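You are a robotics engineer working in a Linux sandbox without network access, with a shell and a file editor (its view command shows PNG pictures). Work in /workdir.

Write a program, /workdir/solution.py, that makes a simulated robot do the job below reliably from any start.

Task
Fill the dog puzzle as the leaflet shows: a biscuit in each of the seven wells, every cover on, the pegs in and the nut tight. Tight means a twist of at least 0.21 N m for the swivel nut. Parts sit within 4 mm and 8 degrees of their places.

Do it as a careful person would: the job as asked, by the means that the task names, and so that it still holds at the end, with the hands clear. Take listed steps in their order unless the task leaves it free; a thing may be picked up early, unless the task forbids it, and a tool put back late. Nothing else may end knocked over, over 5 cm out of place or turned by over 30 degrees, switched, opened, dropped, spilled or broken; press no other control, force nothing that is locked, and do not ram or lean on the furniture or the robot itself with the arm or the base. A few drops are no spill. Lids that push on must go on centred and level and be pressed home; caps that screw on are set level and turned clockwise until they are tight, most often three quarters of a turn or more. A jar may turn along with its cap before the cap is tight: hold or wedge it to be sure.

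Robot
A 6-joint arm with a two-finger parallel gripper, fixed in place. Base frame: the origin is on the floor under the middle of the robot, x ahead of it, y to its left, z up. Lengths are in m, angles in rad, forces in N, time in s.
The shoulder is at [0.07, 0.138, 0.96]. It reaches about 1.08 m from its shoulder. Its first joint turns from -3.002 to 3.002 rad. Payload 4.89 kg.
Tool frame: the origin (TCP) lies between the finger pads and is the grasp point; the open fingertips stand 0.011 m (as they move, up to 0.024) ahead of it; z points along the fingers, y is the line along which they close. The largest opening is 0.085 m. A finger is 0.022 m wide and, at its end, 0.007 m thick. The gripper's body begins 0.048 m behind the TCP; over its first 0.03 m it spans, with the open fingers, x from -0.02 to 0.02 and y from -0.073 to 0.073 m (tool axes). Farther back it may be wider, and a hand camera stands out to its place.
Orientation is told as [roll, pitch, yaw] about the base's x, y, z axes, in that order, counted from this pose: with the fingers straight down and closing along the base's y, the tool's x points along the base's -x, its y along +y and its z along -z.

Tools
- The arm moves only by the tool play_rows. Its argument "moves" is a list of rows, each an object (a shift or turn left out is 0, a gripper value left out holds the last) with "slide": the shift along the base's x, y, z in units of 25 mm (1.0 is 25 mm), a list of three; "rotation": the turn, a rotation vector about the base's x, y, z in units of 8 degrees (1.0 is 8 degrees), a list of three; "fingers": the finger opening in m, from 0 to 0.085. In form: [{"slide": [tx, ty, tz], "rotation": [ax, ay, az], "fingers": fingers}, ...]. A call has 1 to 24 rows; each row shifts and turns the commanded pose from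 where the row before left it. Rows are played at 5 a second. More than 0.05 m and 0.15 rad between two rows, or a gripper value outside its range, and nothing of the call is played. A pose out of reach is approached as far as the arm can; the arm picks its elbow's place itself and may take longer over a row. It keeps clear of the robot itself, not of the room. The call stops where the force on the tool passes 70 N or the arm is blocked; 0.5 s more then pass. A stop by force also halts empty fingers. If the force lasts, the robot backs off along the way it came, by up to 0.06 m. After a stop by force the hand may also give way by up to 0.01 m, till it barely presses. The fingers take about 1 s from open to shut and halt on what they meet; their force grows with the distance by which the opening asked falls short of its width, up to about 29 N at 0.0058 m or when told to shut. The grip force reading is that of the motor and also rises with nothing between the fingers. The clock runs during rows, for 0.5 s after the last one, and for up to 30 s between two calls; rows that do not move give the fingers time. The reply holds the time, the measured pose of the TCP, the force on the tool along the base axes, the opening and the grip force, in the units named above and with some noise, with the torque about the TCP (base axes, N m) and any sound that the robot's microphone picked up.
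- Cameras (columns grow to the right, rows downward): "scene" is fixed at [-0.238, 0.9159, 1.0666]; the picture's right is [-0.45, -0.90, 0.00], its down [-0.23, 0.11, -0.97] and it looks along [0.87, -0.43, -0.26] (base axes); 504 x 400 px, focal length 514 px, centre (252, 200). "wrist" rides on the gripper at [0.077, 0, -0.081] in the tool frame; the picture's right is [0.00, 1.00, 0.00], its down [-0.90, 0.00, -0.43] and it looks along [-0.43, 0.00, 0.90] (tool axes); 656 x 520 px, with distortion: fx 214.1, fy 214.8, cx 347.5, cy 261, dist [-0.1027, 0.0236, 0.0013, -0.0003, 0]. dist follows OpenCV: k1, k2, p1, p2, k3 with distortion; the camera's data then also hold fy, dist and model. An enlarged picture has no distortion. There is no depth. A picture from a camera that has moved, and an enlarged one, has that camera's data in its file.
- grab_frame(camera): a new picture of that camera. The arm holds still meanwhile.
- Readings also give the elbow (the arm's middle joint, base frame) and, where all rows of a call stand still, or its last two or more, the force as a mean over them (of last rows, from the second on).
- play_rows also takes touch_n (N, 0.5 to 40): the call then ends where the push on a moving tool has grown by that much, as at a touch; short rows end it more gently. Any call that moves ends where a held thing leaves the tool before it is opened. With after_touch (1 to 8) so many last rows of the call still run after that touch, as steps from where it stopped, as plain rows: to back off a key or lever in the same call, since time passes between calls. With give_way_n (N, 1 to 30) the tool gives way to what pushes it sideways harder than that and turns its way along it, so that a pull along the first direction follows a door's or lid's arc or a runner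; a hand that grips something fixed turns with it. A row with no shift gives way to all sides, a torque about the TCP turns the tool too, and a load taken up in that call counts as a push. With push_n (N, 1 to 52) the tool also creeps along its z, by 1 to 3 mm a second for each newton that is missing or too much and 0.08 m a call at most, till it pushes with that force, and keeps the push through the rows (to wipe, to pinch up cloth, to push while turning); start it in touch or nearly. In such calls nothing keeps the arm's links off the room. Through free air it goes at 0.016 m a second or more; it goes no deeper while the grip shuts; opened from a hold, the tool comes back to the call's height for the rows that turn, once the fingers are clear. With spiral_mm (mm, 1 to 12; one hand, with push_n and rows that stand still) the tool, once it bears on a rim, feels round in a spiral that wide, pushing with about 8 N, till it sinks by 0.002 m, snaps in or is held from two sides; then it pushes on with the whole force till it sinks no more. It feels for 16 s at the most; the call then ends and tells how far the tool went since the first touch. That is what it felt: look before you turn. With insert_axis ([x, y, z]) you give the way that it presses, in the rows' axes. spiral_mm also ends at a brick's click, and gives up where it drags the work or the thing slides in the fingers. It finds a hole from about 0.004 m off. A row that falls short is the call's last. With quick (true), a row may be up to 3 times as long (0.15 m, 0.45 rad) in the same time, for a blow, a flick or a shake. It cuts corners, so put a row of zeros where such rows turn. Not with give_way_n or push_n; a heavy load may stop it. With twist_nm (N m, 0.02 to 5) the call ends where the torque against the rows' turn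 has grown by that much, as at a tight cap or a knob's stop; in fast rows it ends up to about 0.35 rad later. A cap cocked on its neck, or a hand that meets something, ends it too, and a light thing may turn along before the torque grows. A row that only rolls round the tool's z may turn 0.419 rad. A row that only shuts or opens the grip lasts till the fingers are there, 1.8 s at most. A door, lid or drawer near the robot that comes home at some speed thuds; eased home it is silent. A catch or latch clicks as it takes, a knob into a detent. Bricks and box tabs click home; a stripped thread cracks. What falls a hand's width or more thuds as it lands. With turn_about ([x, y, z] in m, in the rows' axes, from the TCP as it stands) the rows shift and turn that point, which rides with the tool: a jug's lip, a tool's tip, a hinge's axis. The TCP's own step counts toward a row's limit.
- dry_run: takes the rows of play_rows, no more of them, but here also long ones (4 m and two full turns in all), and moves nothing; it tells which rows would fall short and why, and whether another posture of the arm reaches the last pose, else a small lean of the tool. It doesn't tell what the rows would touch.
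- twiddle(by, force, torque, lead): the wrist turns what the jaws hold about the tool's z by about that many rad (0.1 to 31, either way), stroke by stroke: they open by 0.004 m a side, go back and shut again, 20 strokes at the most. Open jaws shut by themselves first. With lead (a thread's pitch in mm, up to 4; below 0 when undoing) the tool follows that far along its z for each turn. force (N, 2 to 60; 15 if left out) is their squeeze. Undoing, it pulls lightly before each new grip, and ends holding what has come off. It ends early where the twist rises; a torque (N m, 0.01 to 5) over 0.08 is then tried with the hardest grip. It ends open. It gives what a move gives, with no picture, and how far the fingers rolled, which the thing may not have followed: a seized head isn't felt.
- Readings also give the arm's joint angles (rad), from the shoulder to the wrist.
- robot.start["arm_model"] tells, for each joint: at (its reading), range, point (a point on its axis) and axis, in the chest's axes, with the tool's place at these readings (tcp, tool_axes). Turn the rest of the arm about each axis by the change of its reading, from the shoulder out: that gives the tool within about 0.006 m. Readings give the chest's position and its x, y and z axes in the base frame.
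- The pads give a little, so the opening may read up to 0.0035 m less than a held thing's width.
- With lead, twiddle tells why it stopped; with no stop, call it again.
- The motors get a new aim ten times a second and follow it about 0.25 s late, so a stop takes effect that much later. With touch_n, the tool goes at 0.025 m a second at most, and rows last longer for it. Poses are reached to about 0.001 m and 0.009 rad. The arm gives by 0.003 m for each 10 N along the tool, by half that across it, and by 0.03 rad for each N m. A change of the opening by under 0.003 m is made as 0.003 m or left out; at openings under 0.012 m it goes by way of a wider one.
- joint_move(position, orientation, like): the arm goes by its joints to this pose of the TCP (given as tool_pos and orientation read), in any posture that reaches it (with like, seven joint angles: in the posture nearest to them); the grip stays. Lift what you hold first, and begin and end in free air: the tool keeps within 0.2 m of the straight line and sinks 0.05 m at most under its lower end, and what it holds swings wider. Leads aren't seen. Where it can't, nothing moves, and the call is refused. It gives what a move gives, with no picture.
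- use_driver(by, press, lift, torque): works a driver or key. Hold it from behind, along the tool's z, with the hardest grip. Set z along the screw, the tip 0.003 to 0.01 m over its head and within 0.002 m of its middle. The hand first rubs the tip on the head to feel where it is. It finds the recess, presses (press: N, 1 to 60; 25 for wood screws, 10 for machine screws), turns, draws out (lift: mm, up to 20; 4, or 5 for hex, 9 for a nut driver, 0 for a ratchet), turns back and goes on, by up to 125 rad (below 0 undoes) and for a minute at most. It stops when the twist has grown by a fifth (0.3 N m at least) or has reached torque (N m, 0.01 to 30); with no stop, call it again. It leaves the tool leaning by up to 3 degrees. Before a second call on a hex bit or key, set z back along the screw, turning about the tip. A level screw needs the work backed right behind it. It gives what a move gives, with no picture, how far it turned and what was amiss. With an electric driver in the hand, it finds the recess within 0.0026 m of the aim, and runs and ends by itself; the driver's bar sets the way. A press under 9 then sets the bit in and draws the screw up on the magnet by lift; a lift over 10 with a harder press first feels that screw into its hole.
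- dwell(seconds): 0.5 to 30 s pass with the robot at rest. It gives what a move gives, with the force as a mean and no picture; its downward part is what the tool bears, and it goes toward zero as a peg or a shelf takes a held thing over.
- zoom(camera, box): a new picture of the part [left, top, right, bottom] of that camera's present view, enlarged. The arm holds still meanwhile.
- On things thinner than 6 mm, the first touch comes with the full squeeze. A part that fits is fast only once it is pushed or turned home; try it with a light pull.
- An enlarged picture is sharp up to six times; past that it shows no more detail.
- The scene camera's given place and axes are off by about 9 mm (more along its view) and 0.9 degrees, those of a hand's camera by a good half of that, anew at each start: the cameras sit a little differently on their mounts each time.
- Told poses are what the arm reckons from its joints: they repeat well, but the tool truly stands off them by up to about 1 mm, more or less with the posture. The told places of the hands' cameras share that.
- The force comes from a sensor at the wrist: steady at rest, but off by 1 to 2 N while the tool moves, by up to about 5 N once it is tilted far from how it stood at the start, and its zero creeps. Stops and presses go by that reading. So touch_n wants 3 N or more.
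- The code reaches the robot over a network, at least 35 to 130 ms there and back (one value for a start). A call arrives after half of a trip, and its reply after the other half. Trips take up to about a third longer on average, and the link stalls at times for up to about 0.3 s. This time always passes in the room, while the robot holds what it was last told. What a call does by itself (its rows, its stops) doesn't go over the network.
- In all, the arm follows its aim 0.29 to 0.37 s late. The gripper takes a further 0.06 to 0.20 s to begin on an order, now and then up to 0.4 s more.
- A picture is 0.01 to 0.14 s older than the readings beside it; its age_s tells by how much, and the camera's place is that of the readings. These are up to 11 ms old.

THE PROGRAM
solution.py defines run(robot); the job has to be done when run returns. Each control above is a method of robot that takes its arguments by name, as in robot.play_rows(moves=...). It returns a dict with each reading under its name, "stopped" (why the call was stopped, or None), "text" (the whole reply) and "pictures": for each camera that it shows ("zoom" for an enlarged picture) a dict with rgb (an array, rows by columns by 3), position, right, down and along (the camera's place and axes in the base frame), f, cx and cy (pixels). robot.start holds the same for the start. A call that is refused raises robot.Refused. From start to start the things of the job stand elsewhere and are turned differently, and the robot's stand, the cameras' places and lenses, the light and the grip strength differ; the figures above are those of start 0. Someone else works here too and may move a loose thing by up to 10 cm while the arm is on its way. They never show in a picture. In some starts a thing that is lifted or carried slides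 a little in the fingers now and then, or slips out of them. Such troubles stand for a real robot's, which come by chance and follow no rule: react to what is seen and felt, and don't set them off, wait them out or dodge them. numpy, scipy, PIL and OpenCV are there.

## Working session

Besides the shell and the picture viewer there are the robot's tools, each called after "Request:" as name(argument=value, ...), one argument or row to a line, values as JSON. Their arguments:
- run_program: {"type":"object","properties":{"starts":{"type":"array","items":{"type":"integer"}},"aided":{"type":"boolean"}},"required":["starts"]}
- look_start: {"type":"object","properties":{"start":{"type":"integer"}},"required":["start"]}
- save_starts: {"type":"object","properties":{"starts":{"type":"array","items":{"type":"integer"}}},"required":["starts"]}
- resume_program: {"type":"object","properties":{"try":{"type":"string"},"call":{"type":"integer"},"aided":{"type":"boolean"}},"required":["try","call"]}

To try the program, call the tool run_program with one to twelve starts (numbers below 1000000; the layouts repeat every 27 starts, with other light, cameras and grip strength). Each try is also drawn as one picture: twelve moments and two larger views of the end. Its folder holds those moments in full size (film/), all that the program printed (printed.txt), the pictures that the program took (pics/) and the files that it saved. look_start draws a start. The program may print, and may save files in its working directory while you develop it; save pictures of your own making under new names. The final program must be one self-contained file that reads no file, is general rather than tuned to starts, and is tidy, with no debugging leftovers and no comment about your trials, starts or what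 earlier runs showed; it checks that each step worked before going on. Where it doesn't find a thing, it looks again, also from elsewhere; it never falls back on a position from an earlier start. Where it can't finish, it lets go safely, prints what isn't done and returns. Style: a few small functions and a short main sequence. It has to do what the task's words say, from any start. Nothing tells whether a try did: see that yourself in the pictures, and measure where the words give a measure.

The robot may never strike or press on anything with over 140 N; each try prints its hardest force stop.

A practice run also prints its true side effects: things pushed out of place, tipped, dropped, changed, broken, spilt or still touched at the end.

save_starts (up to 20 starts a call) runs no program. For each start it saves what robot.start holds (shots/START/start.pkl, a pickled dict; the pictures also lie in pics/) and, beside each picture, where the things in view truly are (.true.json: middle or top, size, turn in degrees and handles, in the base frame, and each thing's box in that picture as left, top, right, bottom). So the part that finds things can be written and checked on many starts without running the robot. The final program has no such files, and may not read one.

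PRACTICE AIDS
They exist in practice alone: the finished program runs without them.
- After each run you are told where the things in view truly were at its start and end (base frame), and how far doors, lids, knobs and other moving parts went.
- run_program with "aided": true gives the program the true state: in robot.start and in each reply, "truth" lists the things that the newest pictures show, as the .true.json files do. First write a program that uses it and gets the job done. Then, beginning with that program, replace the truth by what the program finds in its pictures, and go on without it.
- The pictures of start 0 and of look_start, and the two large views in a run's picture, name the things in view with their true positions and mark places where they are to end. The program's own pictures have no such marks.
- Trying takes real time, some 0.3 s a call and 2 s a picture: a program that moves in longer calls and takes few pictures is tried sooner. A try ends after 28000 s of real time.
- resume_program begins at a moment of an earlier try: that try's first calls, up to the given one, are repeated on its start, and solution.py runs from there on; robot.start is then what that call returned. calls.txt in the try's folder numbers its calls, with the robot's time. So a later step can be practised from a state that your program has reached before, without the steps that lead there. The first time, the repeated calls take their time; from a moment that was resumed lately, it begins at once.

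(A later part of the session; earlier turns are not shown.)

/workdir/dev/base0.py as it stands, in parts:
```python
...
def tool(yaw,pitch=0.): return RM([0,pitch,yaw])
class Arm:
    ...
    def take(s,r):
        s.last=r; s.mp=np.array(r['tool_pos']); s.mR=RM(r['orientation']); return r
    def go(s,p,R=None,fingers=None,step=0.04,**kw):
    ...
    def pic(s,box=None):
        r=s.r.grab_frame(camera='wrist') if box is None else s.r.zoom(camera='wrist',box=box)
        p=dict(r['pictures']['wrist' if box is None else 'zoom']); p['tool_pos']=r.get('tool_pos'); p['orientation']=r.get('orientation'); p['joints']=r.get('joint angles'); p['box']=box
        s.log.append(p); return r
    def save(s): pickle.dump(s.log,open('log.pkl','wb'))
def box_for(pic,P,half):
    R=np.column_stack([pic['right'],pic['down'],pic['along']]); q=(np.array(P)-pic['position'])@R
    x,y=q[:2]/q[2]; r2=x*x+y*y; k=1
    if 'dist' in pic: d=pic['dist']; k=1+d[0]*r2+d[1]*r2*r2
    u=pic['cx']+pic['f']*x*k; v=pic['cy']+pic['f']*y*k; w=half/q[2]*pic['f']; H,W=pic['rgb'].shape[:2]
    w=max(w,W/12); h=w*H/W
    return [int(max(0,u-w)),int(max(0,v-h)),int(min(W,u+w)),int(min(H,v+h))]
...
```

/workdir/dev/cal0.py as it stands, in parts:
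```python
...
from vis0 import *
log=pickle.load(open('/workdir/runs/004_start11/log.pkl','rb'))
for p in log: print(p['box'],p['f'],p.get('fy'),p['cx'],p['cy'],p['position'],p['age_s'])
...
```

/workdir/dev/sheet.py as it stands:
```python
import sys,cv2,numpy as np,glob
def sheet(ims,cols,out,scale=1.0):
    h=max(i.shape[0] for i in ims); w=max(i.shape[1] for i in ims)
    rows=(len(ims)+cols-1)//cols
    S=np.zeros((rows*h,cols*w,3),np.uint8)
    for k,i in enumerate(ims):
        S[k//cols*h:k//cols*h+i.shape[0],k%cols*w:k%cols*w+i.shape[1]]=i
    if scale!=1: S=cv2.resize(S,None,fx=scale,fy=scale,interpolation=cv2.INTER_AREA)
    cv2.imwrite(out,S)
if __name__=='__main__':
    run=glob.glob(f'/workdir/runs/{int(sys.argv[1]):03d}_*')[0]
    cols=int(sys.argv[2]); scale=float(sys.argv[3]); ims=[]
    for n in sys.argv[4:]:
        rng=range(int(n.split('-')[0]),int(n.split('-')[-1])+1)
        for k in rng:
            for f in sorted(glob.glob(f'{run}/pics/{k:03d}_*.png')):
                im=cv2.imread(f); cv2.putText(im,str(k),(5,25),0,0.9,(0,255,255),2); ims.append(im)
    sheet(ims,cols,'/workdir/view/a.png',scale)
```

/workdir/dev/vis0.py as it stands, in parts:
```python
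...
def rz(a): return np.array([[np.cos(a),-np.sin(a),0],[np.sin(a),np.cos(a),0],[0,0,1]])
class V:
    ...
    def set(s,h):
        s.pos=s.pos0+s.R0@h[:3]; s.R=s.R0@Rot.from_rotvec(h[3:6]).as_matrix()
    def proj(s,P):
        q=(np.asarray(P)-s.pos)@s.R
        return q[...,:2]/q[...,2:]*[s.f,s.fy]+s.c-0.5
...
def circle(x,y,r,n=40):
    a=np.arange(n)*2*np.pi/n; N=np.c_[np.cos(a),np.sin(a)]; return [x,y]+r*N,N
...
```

View /workdir/view/a.png

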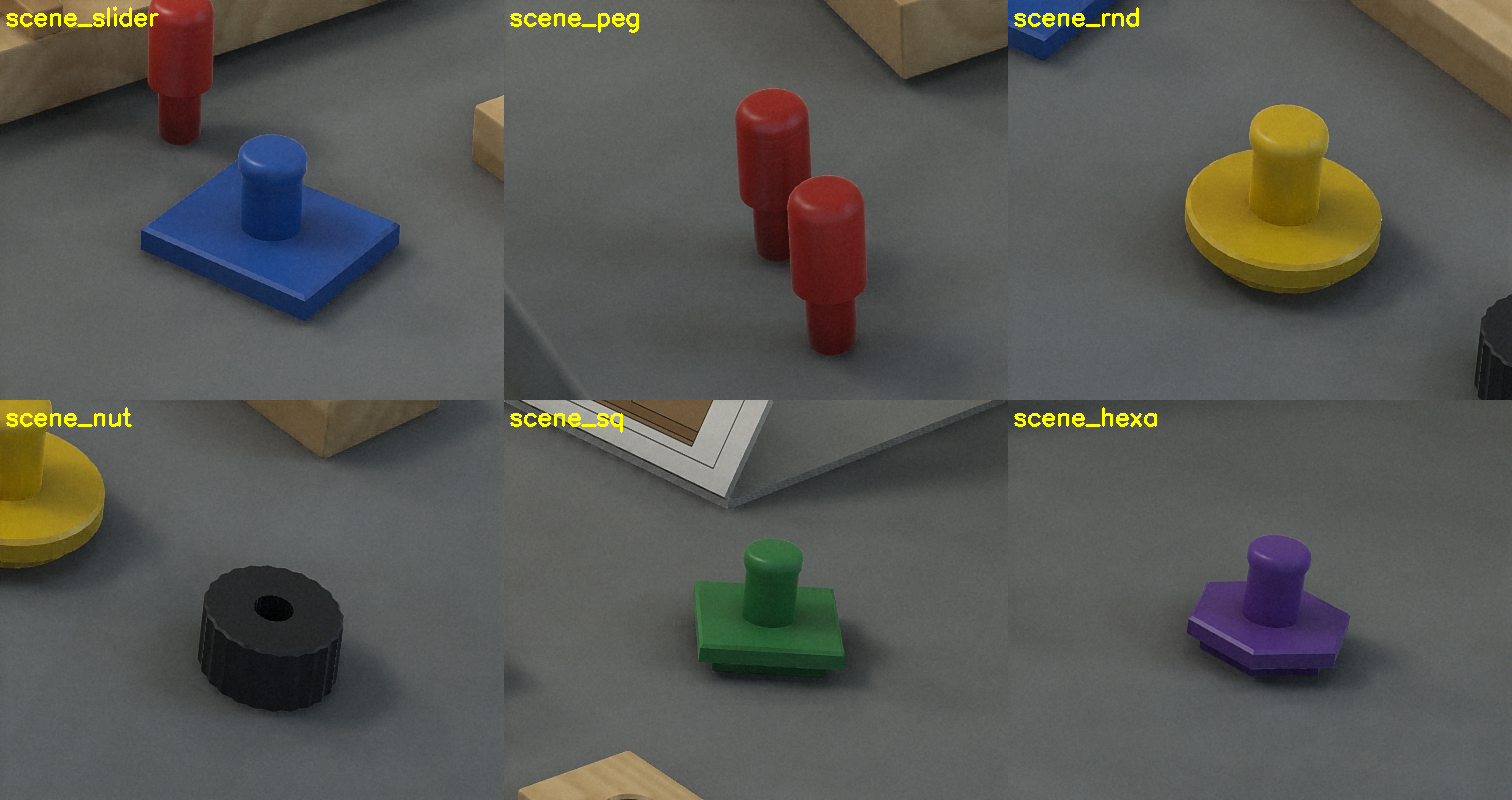

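View /workdir/view/b.png

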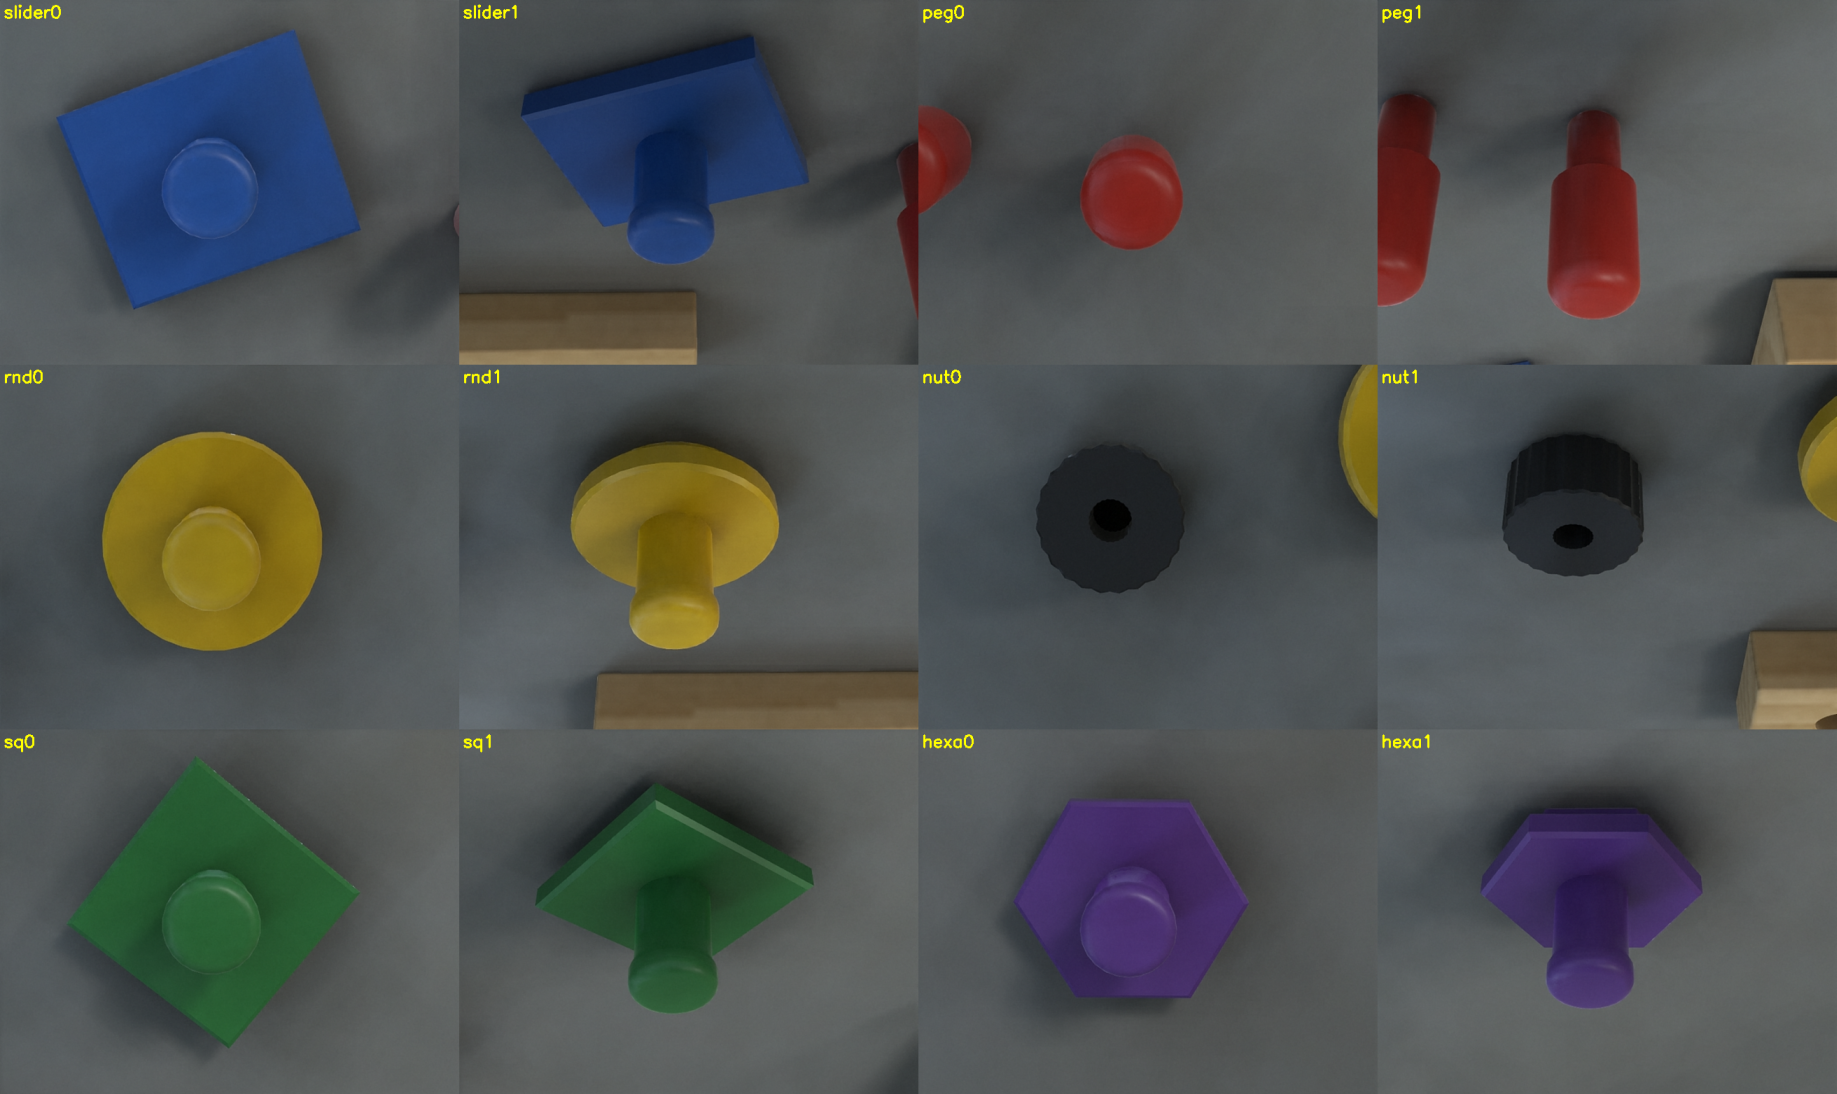

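View /workdir/view/c.png

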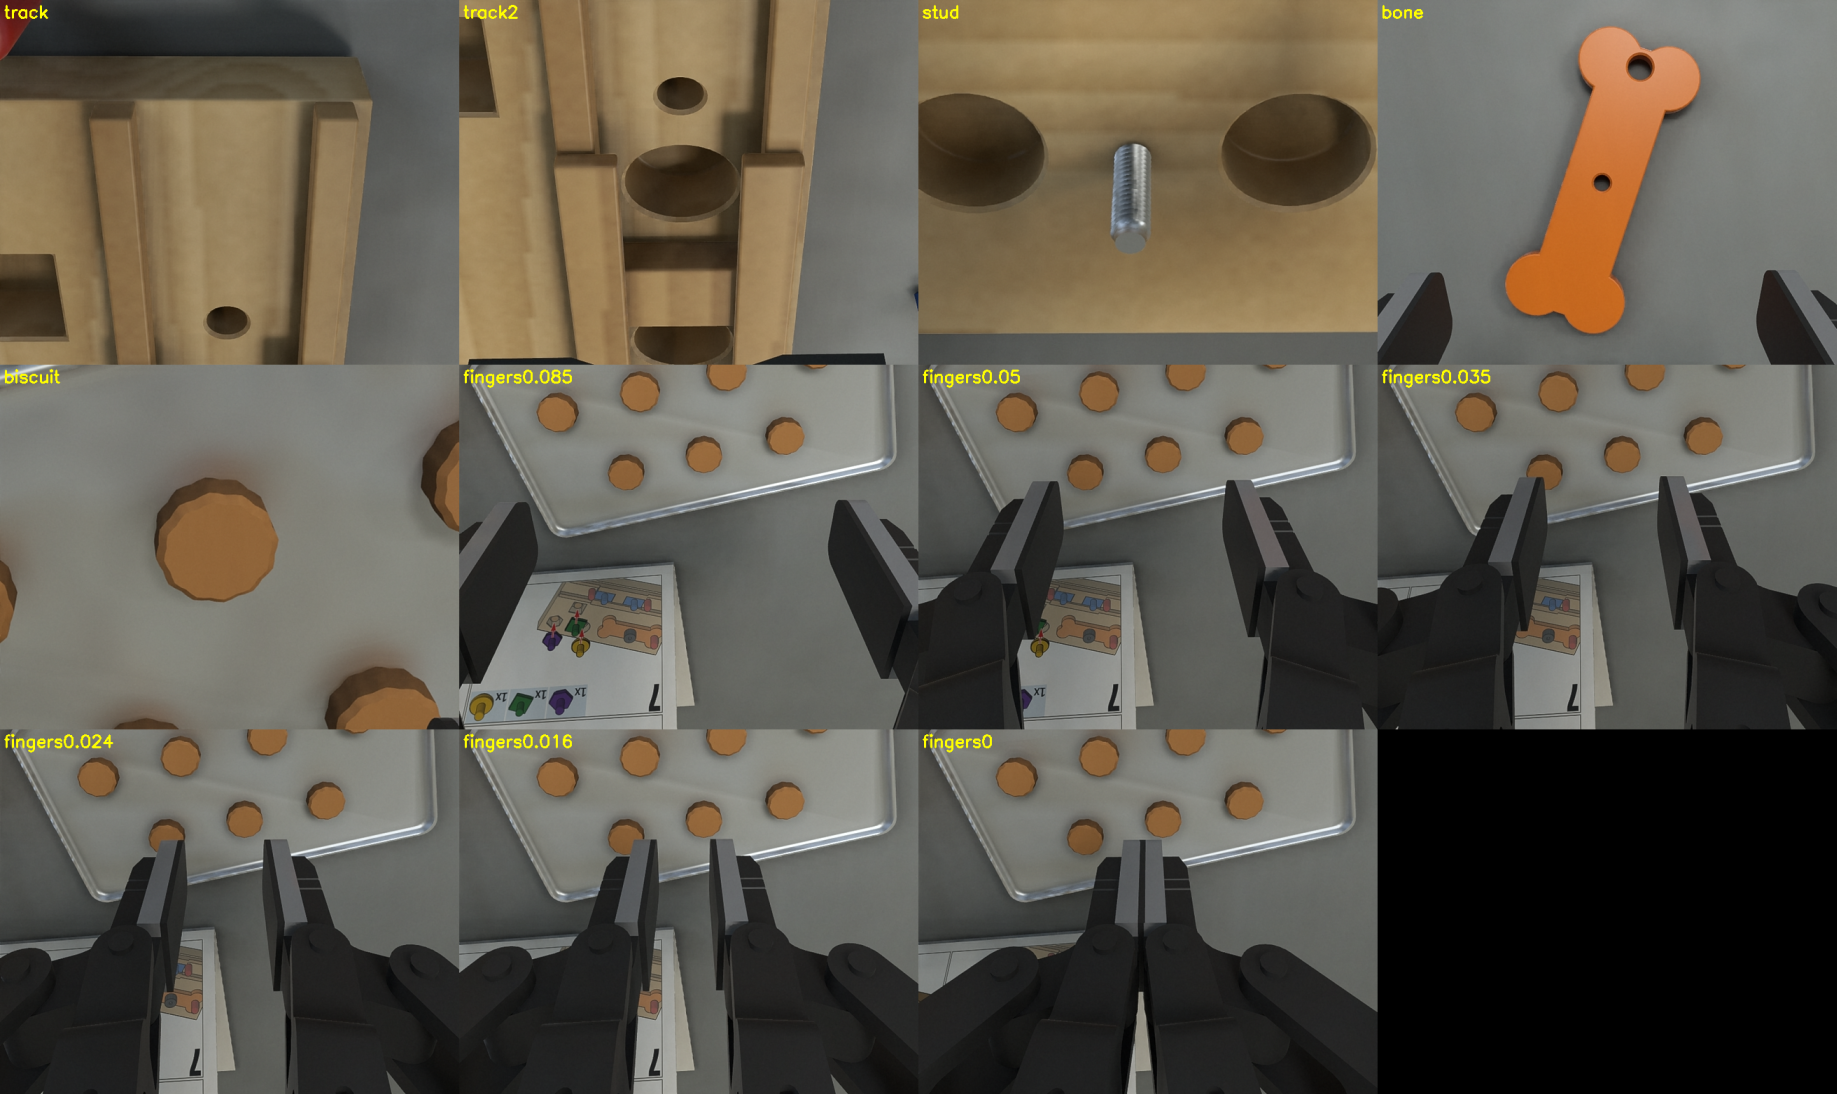

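```bash
cd /workdir; cat > dev/dims.py <<'E'
import sys; sys.path.insert(0,'/workdir/dev')
from vis0 import *
from sheet import sheet
log={p['name']:p for p in pickle.load(open('/workdir/runs/005_start11/log.pkl','rb'))}
b,h,m=pickle.load(open('/workdir/dev/cal11.pkl','rb'))
def ring(r,z,n=32,a0=0,x=0,y=0):
    a=a0+np.arange(n)*2*np.pi/n; return np.c_[x+r*np.cos(a),y+r*np.sin(a),0*a+z]
def lathe(*rz_,n=32,a0=0,x=0,y=0): return np.vstack([ring(r,z,n,a0,x,y) for r,z in rz_])
def box(a,b,z0,z1,c=0): return np.array([[i*(a-cc),j*(b-cc),z] for i in(1,-1) for j in(1,-1) for z,cc in((z0,0),(z1-c,0),(z1,c))])
def knob(z0,top,r,R,hh,e): return [lathe((r,z0),(r,top-hh)),lathe((r,top-hh-1),(R,top-hh+1),(R,top-e),(R-.3*e,top-.3*e),(R-e,top))]
c6=1/np.cos(np.pi/6)
models={
 'slider':(lambda d:[box(d[0],d[1],0,d[2],.8)]+knob(d[2],*d[3:]),[26,22,6,31,8,9,5,2],(0.598,-0.199,110)),
 'peg':(lambda d:[lathe((d[0]-d[1],0),(d[0],d[2]),(d[0],d[3])),lathe((d[4]-.8,d[3]),(d[4],d[3]+.8),(d[4],d[5]-d[6]),(d[4]-.3*d[6],d[5]-.3*d[6]),(d[4]-d[6],d[5]))],[6,1,2,18,9,44,3],(0.456,-0.161,0)),
 'rnd':(lambda d:[lathe((d[0],0),(d[0],d[1])),lathe((d[2],d[1]),(d[2],d[3]-.8),(d[2]-.8,d[3]))]+knob(d[3],*d[4:]),[18,6,22.5,11,35,8,9,5,2],(0.59,-0.32,0)),
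 'sq':(lambda d:[box(d[0],d[0],0,d[1]),box(d[2],d[2],d[1],d[3],.8)]+knob(d[3],*d[4:]),[17,6,21.5,11,35,8,9,5,2],(0.805,-0.147,51)),
 'hexa':(lambda d:[lathe((d[0]*c6,0),(d[0]*c6,d[1]),n=6,a0=np.pi/6),lathe((d[2]*c6,d[1]),(d[2]*c6,d[3]-.8),((d[2]-.8)*c6,d[3]),n=6,a0=np.pi/6)]+knob(d[3],*d[4:]),[17,6,21.5,11,35,8,9,5,2],(0.882,-0.238,-120)),
 'nut':(lambda d:[lathe((d[0],0),(d[0],d[1]))],[15,16],(0.612,-0.385,0)),
}
def score(v,name):
    x=v.rgb.astype(np.float32)
    if name=='nut': return -cv2.GaussianBlur(np.log(x.mean(2)+5),(0,0),.8)
    c={'slider':(-1,0,1),'peg':(1,-1,0),'rnd':(.5,.5,-1),'sq':(-.7,1,-.3),'hexa':(.3,-1,.7)}[name]
    return cv2.GaussianBlur(np.log(x+8)@np.float32(c),(0,0),.8)
def outline(v,pieces):
    hulls=[];out=[]
    for P in pieces:
        uv=v.proj(P).astype(np.float32); i=cv2.convexHull(uv,returnPoints=False)[:,0]; hulls.append((i,uv[i]))
    for k,(i,uv) in enumerate(hulls):
        for a in range(len(i)):
            b=(a+1)%len(i); L=np.linalg.norm(uv[b]-uv[a]); n=int(np.round(L/5)) or (1 if L>2 else 0)
            for t in (np.arange(n)+.5)/max(n,1):
                q=uv[a]*(1-t)+uv[b]*t
                if all(cv2.pointPolygonTest(o[1],(float(q[0]),float(q[1])),True)<-2 for j,o in enumerate(hulls) if j!=k):
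                    d=(uv[b]-uv[a])/L; out.append((k,i[a],i[b],t,d[1],-d[0]))
    return np.array(out)
def pts(v,pieces,o):
    off=np.cumsum([0]+[len(p) for p in pieces]); A=v.proj(np.vstack(pieces)); k=off[o[:,0].astype(int)]
    return A[k+o[:,1].astype(int)]*(1-o[:,3:4])+A[k+o[:,2].astype(int)]*o[:,3:4]
ims=[]
for name,(fn,d0,p0) in models.items():
    vs=[V(log[name+'0']),V(log[name+'1']),V(log['scene_'+name])]
    for v in vs[:2]: v.set(h)
    S=[score(v,name) for v in vs]
    # scene offset by centroid
    def geom(x):
        vs[2].set(np.r_[x[4:7]/1000,0,0,0]); return [P@rz(np.radians(x[3])).T/1000+x[:3]/1000 for P in fn(x[7:])]
    x=np.r_[p0[0]*1000,p0[1]*1000,740.,p0[2],0,0,0,d0]; x0=x.copy()
    s=S[2]; mk=(s>np.median(s)+.5*(s.max()-np.median(s))*(.6 if name=='nut' else 1)).astype(np.uint8); n,lab,st,ce=cv2.connectedComponentsWithStats(mk); k=min([i for i in range(1,n) if st[i,4]>3000],key=lambda i:np.hypot(*(ce[i]-[252,200])))
    if name!='peg': x[4:6]=(vs[2].proj(x[:3]/1000+[0,0,.012])-ce[k])/vs[2].f*np.linalg.norm(vs[2].pos-x[:3]/1000)*1000
    else: x[4:6]=(vs[2].proj(x[:3]/1000+[0,0,.044])-[269,103])/vs[2].f*np.linalg.norm(vs[2].pos-x[:3]/1000)*1000
    for it,rad in enumerate((25,15,10,8,6,4,4,3)):
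        G=geom(x); obs=[]
        for v,s in zip(vs,S):
            o=outline(v,G); uv=pts(v,G,o); t=np.arange(-rad,rad+.1,.5); Q=uv[:,None]+o[:,None,4:6]*t[None,:,None]
            D=-np.gradient(map_coordinates(s,[Q[...,1],Q[...,0]],order=1,mode='nearest'),axis=1); k=D.argmax(1)
            obs.append((o,uv+o[:,4:6]*t[k][:,None],D.max(1)>.025))
        def res(x):
            G=geom(x); r=[((pts(v,G,o)-q)*o[:,4:6]).sum(1)[ok] for v,(o,q,ok) in zip(vs,obs)]
            return np.concatenate(r+[(x[7:]-x0[7:])*(30 if it<3 else .5),[(x[2]-740)*.5,(x[3]-x0[3])*.01,x[6]*.02]])
        r=least_squares(res,x,loss='soft_l1',f_scale=1); x=r.x
    print(name,np.round(x[:7],2),'dims',np.round(x[7:],2),np.median(abs(r.fun)))
    G=geom(x)
    for v in vs:
        im=v.rgb[:,:,::-1].copy()
        for u in pts(v,G,outline(v,G)): cv2.circle(im,tuple(np.round(u*8).astype(int)),10,(255,255,255),-1,shift=3)
        ims.append(cv2.resize(im,(504,400)))
sheet(ims,6,'/workdir/view/a.png',.62)
E
python3 dev/dims.py
```

```text
slider [ 5.9788e+02 -1.9931e+02  7.4025e+02  1.0937e+02 -5.1300e+00  1.3000e-01
 -5.6200e+00] dims [25.93 21.96  6.94 29.61  8.25  8.76  5.26  1.47] 0.4859220452192729
peg [ 4.5569e+02 -1.6086e+02  7.3858e+02 -6.1500e+00 -4.6800e+00  3.1000e-01
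 -5.8800e+00] dims [ 5.87  1.77  1.76 17.58  8.95 44.11  3.19] 0.39657313353113305
rnd [ 5.9048e+02 -3.1995e+02  7.3922e+02  5.5600e+00 -6.0400e+00  1.7000e-01
 -9.5500e+00] dims [16.87  5.93 22.64 11.48 34.35  7.92  8.9   5.17  1.59] 0.5428836296348298
sq [ 8.0557e+02 -1.4723e+02  7.3959e+02  5.0720e+01 -5.9200e+00 -7.8000e-01
 -1.5290e+01] dims [17.13  5.09 21.52 11.16 34.29  7.78  9.03  6.83  2.11] 0.43927317581599923
hexa [ 8.8145e+02 -2.3862e+02  7.4037e+02 -1.2034e+02 -4.2800e+00  1.2000e-01
 -6.9500e+00] dims [16.83  5.33 21.18 10.64 33.61  7.86  8.86  5.79  1.89] 0.508979537902098
nut [ 607.47 -389.33  739.56    2.78   -3.16   -3.08    1.88] dims [14.73 15.1 ] 0.9176601282729915
```

View /workdir/view/a.png

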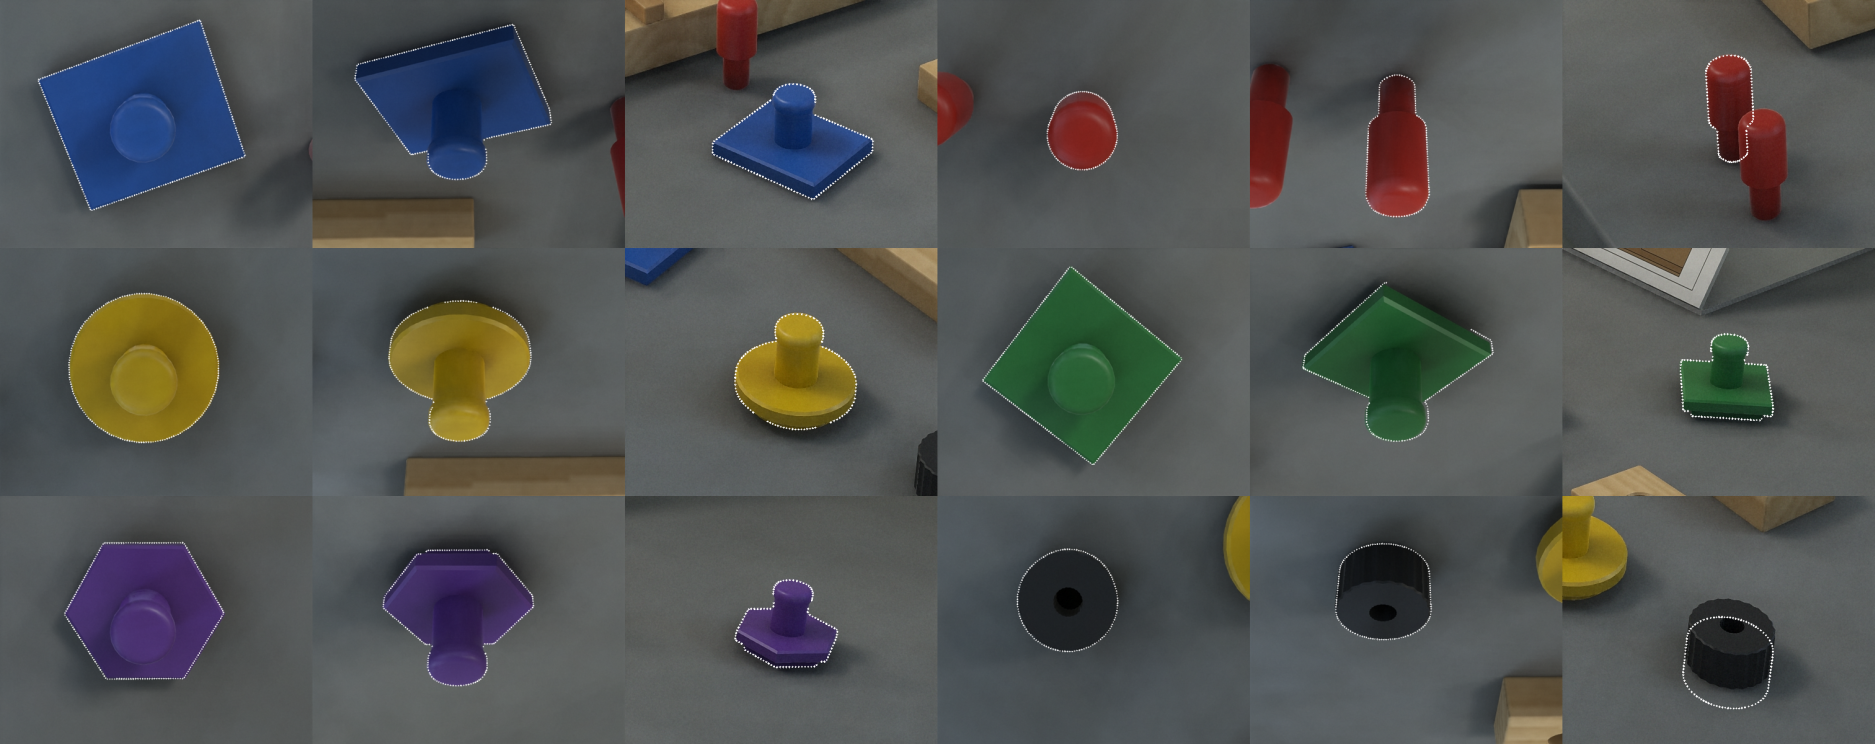

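```bash
cd /workdir; cat > dev/dims2.py <<'E'
import sys; sys.path.insert(0,'/workdir/dev')
from vis0 import *
from sheet import sheet
log={p['name']:p for p in pickle.load(open('/workdir/runs/005_start11/log.pkl','rb'))}
l4=[p for p in pickle.load(open('/workdir/runs/004_start11/log.pkl','rb')) if p['box'] is not None]
b,h,m=pickle.load(open('/workdir/dev/cal11.pkl','rb'))
def ortho(p,o,U,W,xr,yr,s=6):
    v=V(p); v.set(h)
    X,Y=np.meshgrid(np.arange(xr[0]*s,xr[1]*s)/s/1000,np.arange(yr[0]*s,yr[1]*s)/s/1000)
    uv=v.proj(o+X[...,None]*U+Y[...,None]*W).astype(np.float32)
    im=cv2.remap(v.rgb[:,:,::-1].copy(),uv[...,0],uv[...,1],cv2.INTER_LINEAR)
    for x in range(-200,200,10):
        if xr[0]<=x<xr[1]: cv2.line(im,((x-xr[0])*s,0),((x-xr[0])*s,10),(255,255,0)); cv2.putText(im,str(x),((x-xr[0])*s,22),0,.4,(255,255,0))
        if yr[0]<=x<yr[1]: cv2.line(im,(0,(x-yr[0])*s),(10,(x-yr[0])*s),(255,255,0)); cv2.putText(im,str(x),(12,(x-yr[0])*s+4),0,.4,(255,255,0))
    return im
R=rz(np.radians(-19))
a=ortho(log['bone'],np.array([.492,.46,.75]),R[:,0],R[:,1],(-90,90),(-40,40))
B=rz(b[3])
c=ortho(log['track'],b[:3]+B@[.16,-.062,0],B[:,1],np.array([0,0,-1]),(-45,45),(-15,30),10)
d=ortho(log['track2'],b[:3]+B@[.0685,-.062,0],B[:,1],np.array([0,0,-1]),(-45,45),(-20,10),10)
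e=ortho(log['stud'],b[:3]+B@[-.07,.04,0],B[:,0],np.array([0,0,-1]),(-20,20),(-35,10),10)
S=np.zeros((1250,1400,3),np.uint8); S[:480,:1080]=a; S[480:930,:900]=c; S[940:1240,:900]=d; S[480:930,950:1350]=e
cv2.imwrite('/workdir/view/a.png',S)
# triangulate lip corners
vs=[V(l4[i]) for i in (2,3,7,8,9,10)]
E
python3 dev/dims2.py
```

```text
(no output)
```

View /workdir/view/a.png

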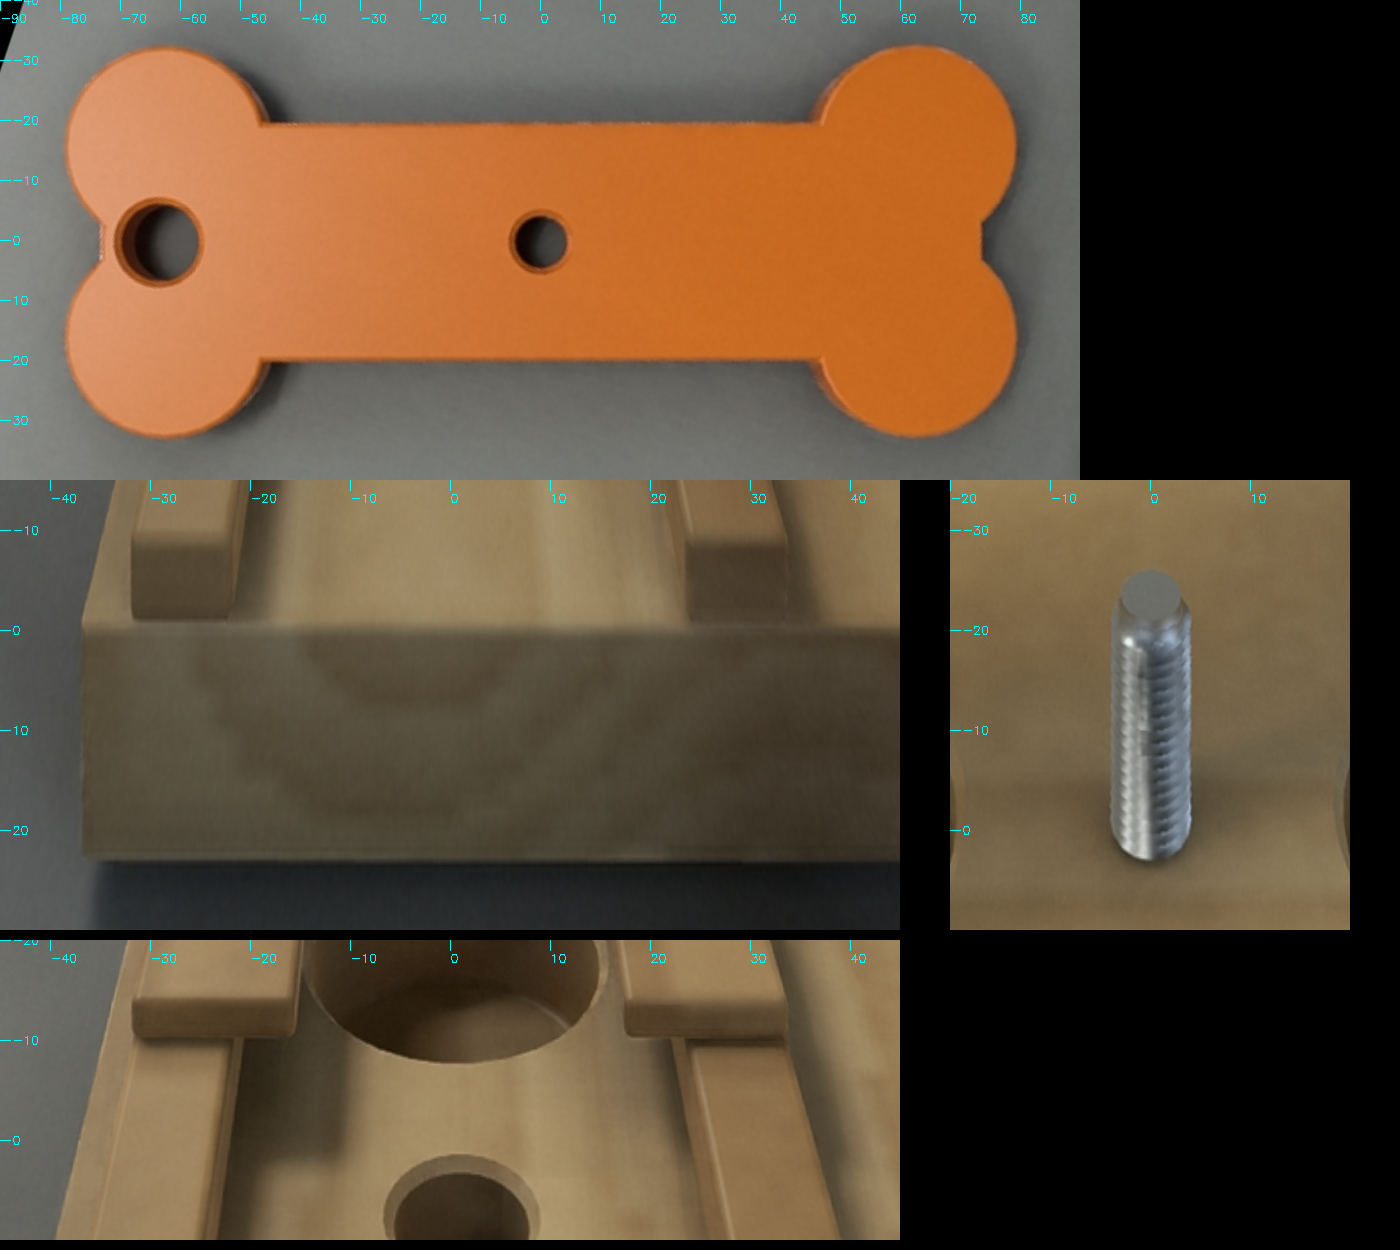

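```bash
cd /workdir; cat dev/base0.py - > solution.py <<'E'
def run(robot):
    a=Arm(robot)
    def rows(d,n=1,**kw):
        f=kw.pop('fingers',None); row={'slide':list(np.array(d)/25/n)}
        if f is not None: row['fingers']=f
        p=a.mp; r=a.take(robot.play_rows(moves=[row]*n,**kw))
        print(d,n,kw,f,'moved',np.round((a.mp-p)*1000,1),'z',r['tool_pos'][2],r['orientation'],r['contact_force'],r['gripper_width'],r['grip_force'],r['stopped'],r['clock']); return r
    a.go([0.48,-0.05,0.80],tool(0))
    for i in range(3): rows([0,0,0])
    for i in range(4): rows([0.3,0,0])
    for i in range(4): rows([0,-0.3,0])
    for i in range(2): rows([0,1,0])
    for i in range(2): rows([-1,0,0])
    for i in range(2): rows([30,0,0]); rows([0,0,0]); rows([-30,0,0]); rows([0,0,0])
    for w in (0.085,0.05,0.03,0.018):
        rows([0,0,0],fingers=w)
        r=rows([0,0,-(a.mp[2]-0.735)*1000],5,touch_n=3)
        if w==0.085: print(r['text'])
        rows([0,0,0],2); rows([0,0,1]); rows([0,0,1]); rows([0,0,1])
        rows([0,0,10])
    sc=robot.start['pictures']['scene']
    a.p=a.mp
    a.go([0.48,-0.05,0.86]); a.go([0.59,-0.32,0.86],tool(-0.7),fingers=0.035)
    a.go([0.59,-0.32,0.778]); r=robot.zoom(camera='scene',box=box_for(sc,(.59,-.32,.81),.1))
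    r=rows([0,0,0],fingers=0); print(r['text']); r=robot.zoom(camera='scene',box=box_for(sc,(.59,-.32,.81),.1))
    rows([0,0,40],2); a.pic([270,230,420,350]); r=robot.zoom(camera='scene',box=box_for(sc,(.59,-.32,.80),.04))
    rows([0,0,-45],5,touch_n=3); r=rows([0,0,0],3,push_n=20); print(r['text']); rows([0,0,0],fingers=0.035); rows([0,0,60],2)
    for p in ([0.92,0,0.78],[0.95,0,0.78],[0.97,0,0.78],[0.98,0,0.78],[0.99,0,0.78],[1.0,0,0.78]):
        d=np.array(p)-a.mp; print(p,robot.dry_run(moves=[{'slide':list(d/.025)}])['text'])
    a.save()
E
```

```text
(no output)
```

Request:
run_program(
  starts=[11],
)

```text
start 11: the program ran to its end; ended at 74 s after 71 calls; force stops 0; side effects: none; picture: runs/006_start11/film.png
truly, at the start (base frame, m): dog puzzle board middle [0.619, 0.046, 0.765], turned -91.0 degrees; dog biscuit middle [0.65, 0.439, 0.749], turned -56.0 degrees; dog biscuit middle [0.664, 0.386, 0.749], turned -36.0 degrees; dog biscuit middle [0.677, 0.334, 0.749], turned -16.0 degrees; dog biscuit middle [0.691, 0.282, 0.749], turned 4.0 degrees; dog biscuit middle [0.708, 0.426, 0.749], turned 24.0 degrees; dog biscuit middle [0.722, 0.373, 0.749], turned 44.0 degrees; dog biscuit middle [0.735, 0.321, 0.749], turned 64.0 degrees; puzzle slider middle [0.598, -0.199, 0.755], turned 110.0 degrees; puzzle slider middle [0.435, 0.117, 0.755], turned 30.0 degrees; swivel bone middle [0.492, 0.46, 0.745], turned -19.0 degrees; locking peg middle [0.456, -0.161, 0.762], turned 68.0 degrees; locking peg middle [0.609, -0.14, 0.762], turned -91.0 degrees; locking peg middle [0.45, -0.201, 0.762], turned 167.0 degrees; round lid middle [0.59, -0.32, 0.757], turned 79.0 degrees; square lid middle [0.805, -0.147, 0.757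], turned 51.0 degrees
truly, at the end (base frame, m): dog puzzle board middle [0.619, 0.046, 0.765], turned -91.0 degrees; dog biscuit middle [0.65, 0.439, 0.749], turned -56.0 degrees; dog biscuit middle [0.664, 0.386, 0.749], turned -36.0 degrees; dog biscuit middle [0.677, 0.334, 0.749], turned -16.0 degrees; dog biscuit middle [0.691, 0.282, 0.749], turned 4.0 degrees; dog biscuit middle [0.708, 0.426, 0.749], turned 24.0 degrees; dog biscuit middle [0.722, 0.373, 0.749], turned 44.0 degrees; puzzle slider middle [0.598, -0.199, 0.755], turned 110.0 degrees; puzzle slider middle [0.435, 0.117, 0.755], turned 30.0 degrees; swivel bone middle [0.492, 0.46, 0.745], turned -19.0 degrees; locking peg middle [0.456, -0.161, 0.762], turned 68.0 degrees; locking peg middle [0.609, -0.14, 0.762], turned -91.0 degrees; locking peg middle [0.45, -0.201, 0.762], turned 167.0 degrees; round lid middle [0.59, -0.321, 0.757], turned 79.0 degrees; square lid middle [0.805, -0.147, 0.757], turned 51.0 degrees; hexagonal lid middle [0.882, -0.238, 0.757], turned -120.0 degrees
0.0023 -0.0019  0.002 ] None [] 62.3
[0, 0, 0] 1 {} 0 moved [-0.1  0.  -0.1] z 0.7786 [0.003, 0.0, -0.698] [0.1, 0.2, 0.7] 0.0175 24.7 None 64.0
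clock: 64.0
tool_pos: [0.5899, -0.3209, 0.7786]
orientation: [0.003, 0.0, -0.698]
contact_force: [0.1, 0.2, 0.7]
mean force: [0.03, 0.24, 0.68]
ft_torque: [-0.05, -0.02, 0.01]
gripper_width: 0.0175
grip_force: 24.7
joint angles: [-0.764, 0.602, 0.0, 1.801, 2.402, 1.567, -0.066]
elbow: [0.239, -0.1609, 1.3099]
joints allow a turn about the tool's z of: [2.967, -2.967]
chest position: [0.0001, 0.0001, 0.9599]
chest axes: [[1.0, 0.0, 0.0], [0.0, 1.0, 0.0], [0.0, 0.0, 1.0]]
[0, 0, 40] 2 {} None moved [-0.3  0.2 38.9] z 0.8175 [0.003, 0.0, -0.698] [0.1, -0.4, 0.2] 0.0175 24.9 None 65.3
[0, 0, -45] 5 {'touch_n': 3} None moved [  0.4   0.3 -38.9] z 0.7786 [0.003, 0.0, -0.698] [-0.2, -0.2, 1.7] 0.0175 25.1 stopped in row 5: the force on the tool changed by as much as was asked; the commanded pose now lies on the row's line, as far along as the tool got 68.2
[0, 0, 0] 3 {'push_n': 20} None moved [ 0.3 -0.3 -0.2] z 0.7784 [0.004, -0.003, -0.698] [-3.2, 2.7, 19.0] 0.0175 24.7 None 69.6
clock: 69.6
tool_pos: [0.5903, -0.3207, 0.7784]
orientation: [0.004, -0.003, -0.698]
contact_force: [-3.2, 2.7, 19.0]
mean force: [-2.8, 2.5, 15.1]
ft_torque: [0.04, -0.04, -0.01]
gripper_width: 0.0175
grip_force: 24.7
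joint angles: [-0.763, 0.604, 0.0, 1.801, 2.407, 1.567, -0.065]
elbow: [0.239, -0.162, 1.31]
joints allow a turn about the tool's z of: [2.967, -2.967]
chest position: [-0.0003, 0.0003, 0.9599]
chest axes: [[1.0, 0.0, 0.0004], [0.0, 1.0, -0.0003], [-0.0004, 0.0003, 1.0]]
[0, 0, 0] 1 {} 0.035 moved [ 0.1 -0.1  0.3] z 0.7787 [0.004, 0.0, -0.698] [-0.5, -0.2, 0.8] 0.0352 0.0 None 71.7
[0, 0, 60] 2 {} None moved [-0.5  0.3 51.1] z 0.8298 [0.004, 0.0, -0.698] [0.0, 0.0, -0.2] 0.0352 0.1 None 72.9
[0.92, 0, 0.78] every row is in reach
[0.95, 0, 0.78] every row is in reach
[0.97, 0, 0.78] every row is in reach
[0.98, 0, 0.78] every row is in reach
[0.99, 0, 0.78] would fall short: row 1 (row 1: joint 3 at its end (1 is at the shoulder); short by 0.006 m and 0.0 rad; no clear posture reaches the last pose from here; it does with the tool turned by [0.401, -0.332, 0.0] rad about the base axes)
[1.0, 0, 0.78] would fall short: row 1 (row 1: joint 3 at its end (1 is at the shoulder); short by 0.019 m and 0.0 rad; no clear posture reaches the last pose from here; it does with the tool turned by [0.401, -0.332, 0.0] rad about the base axes)
```

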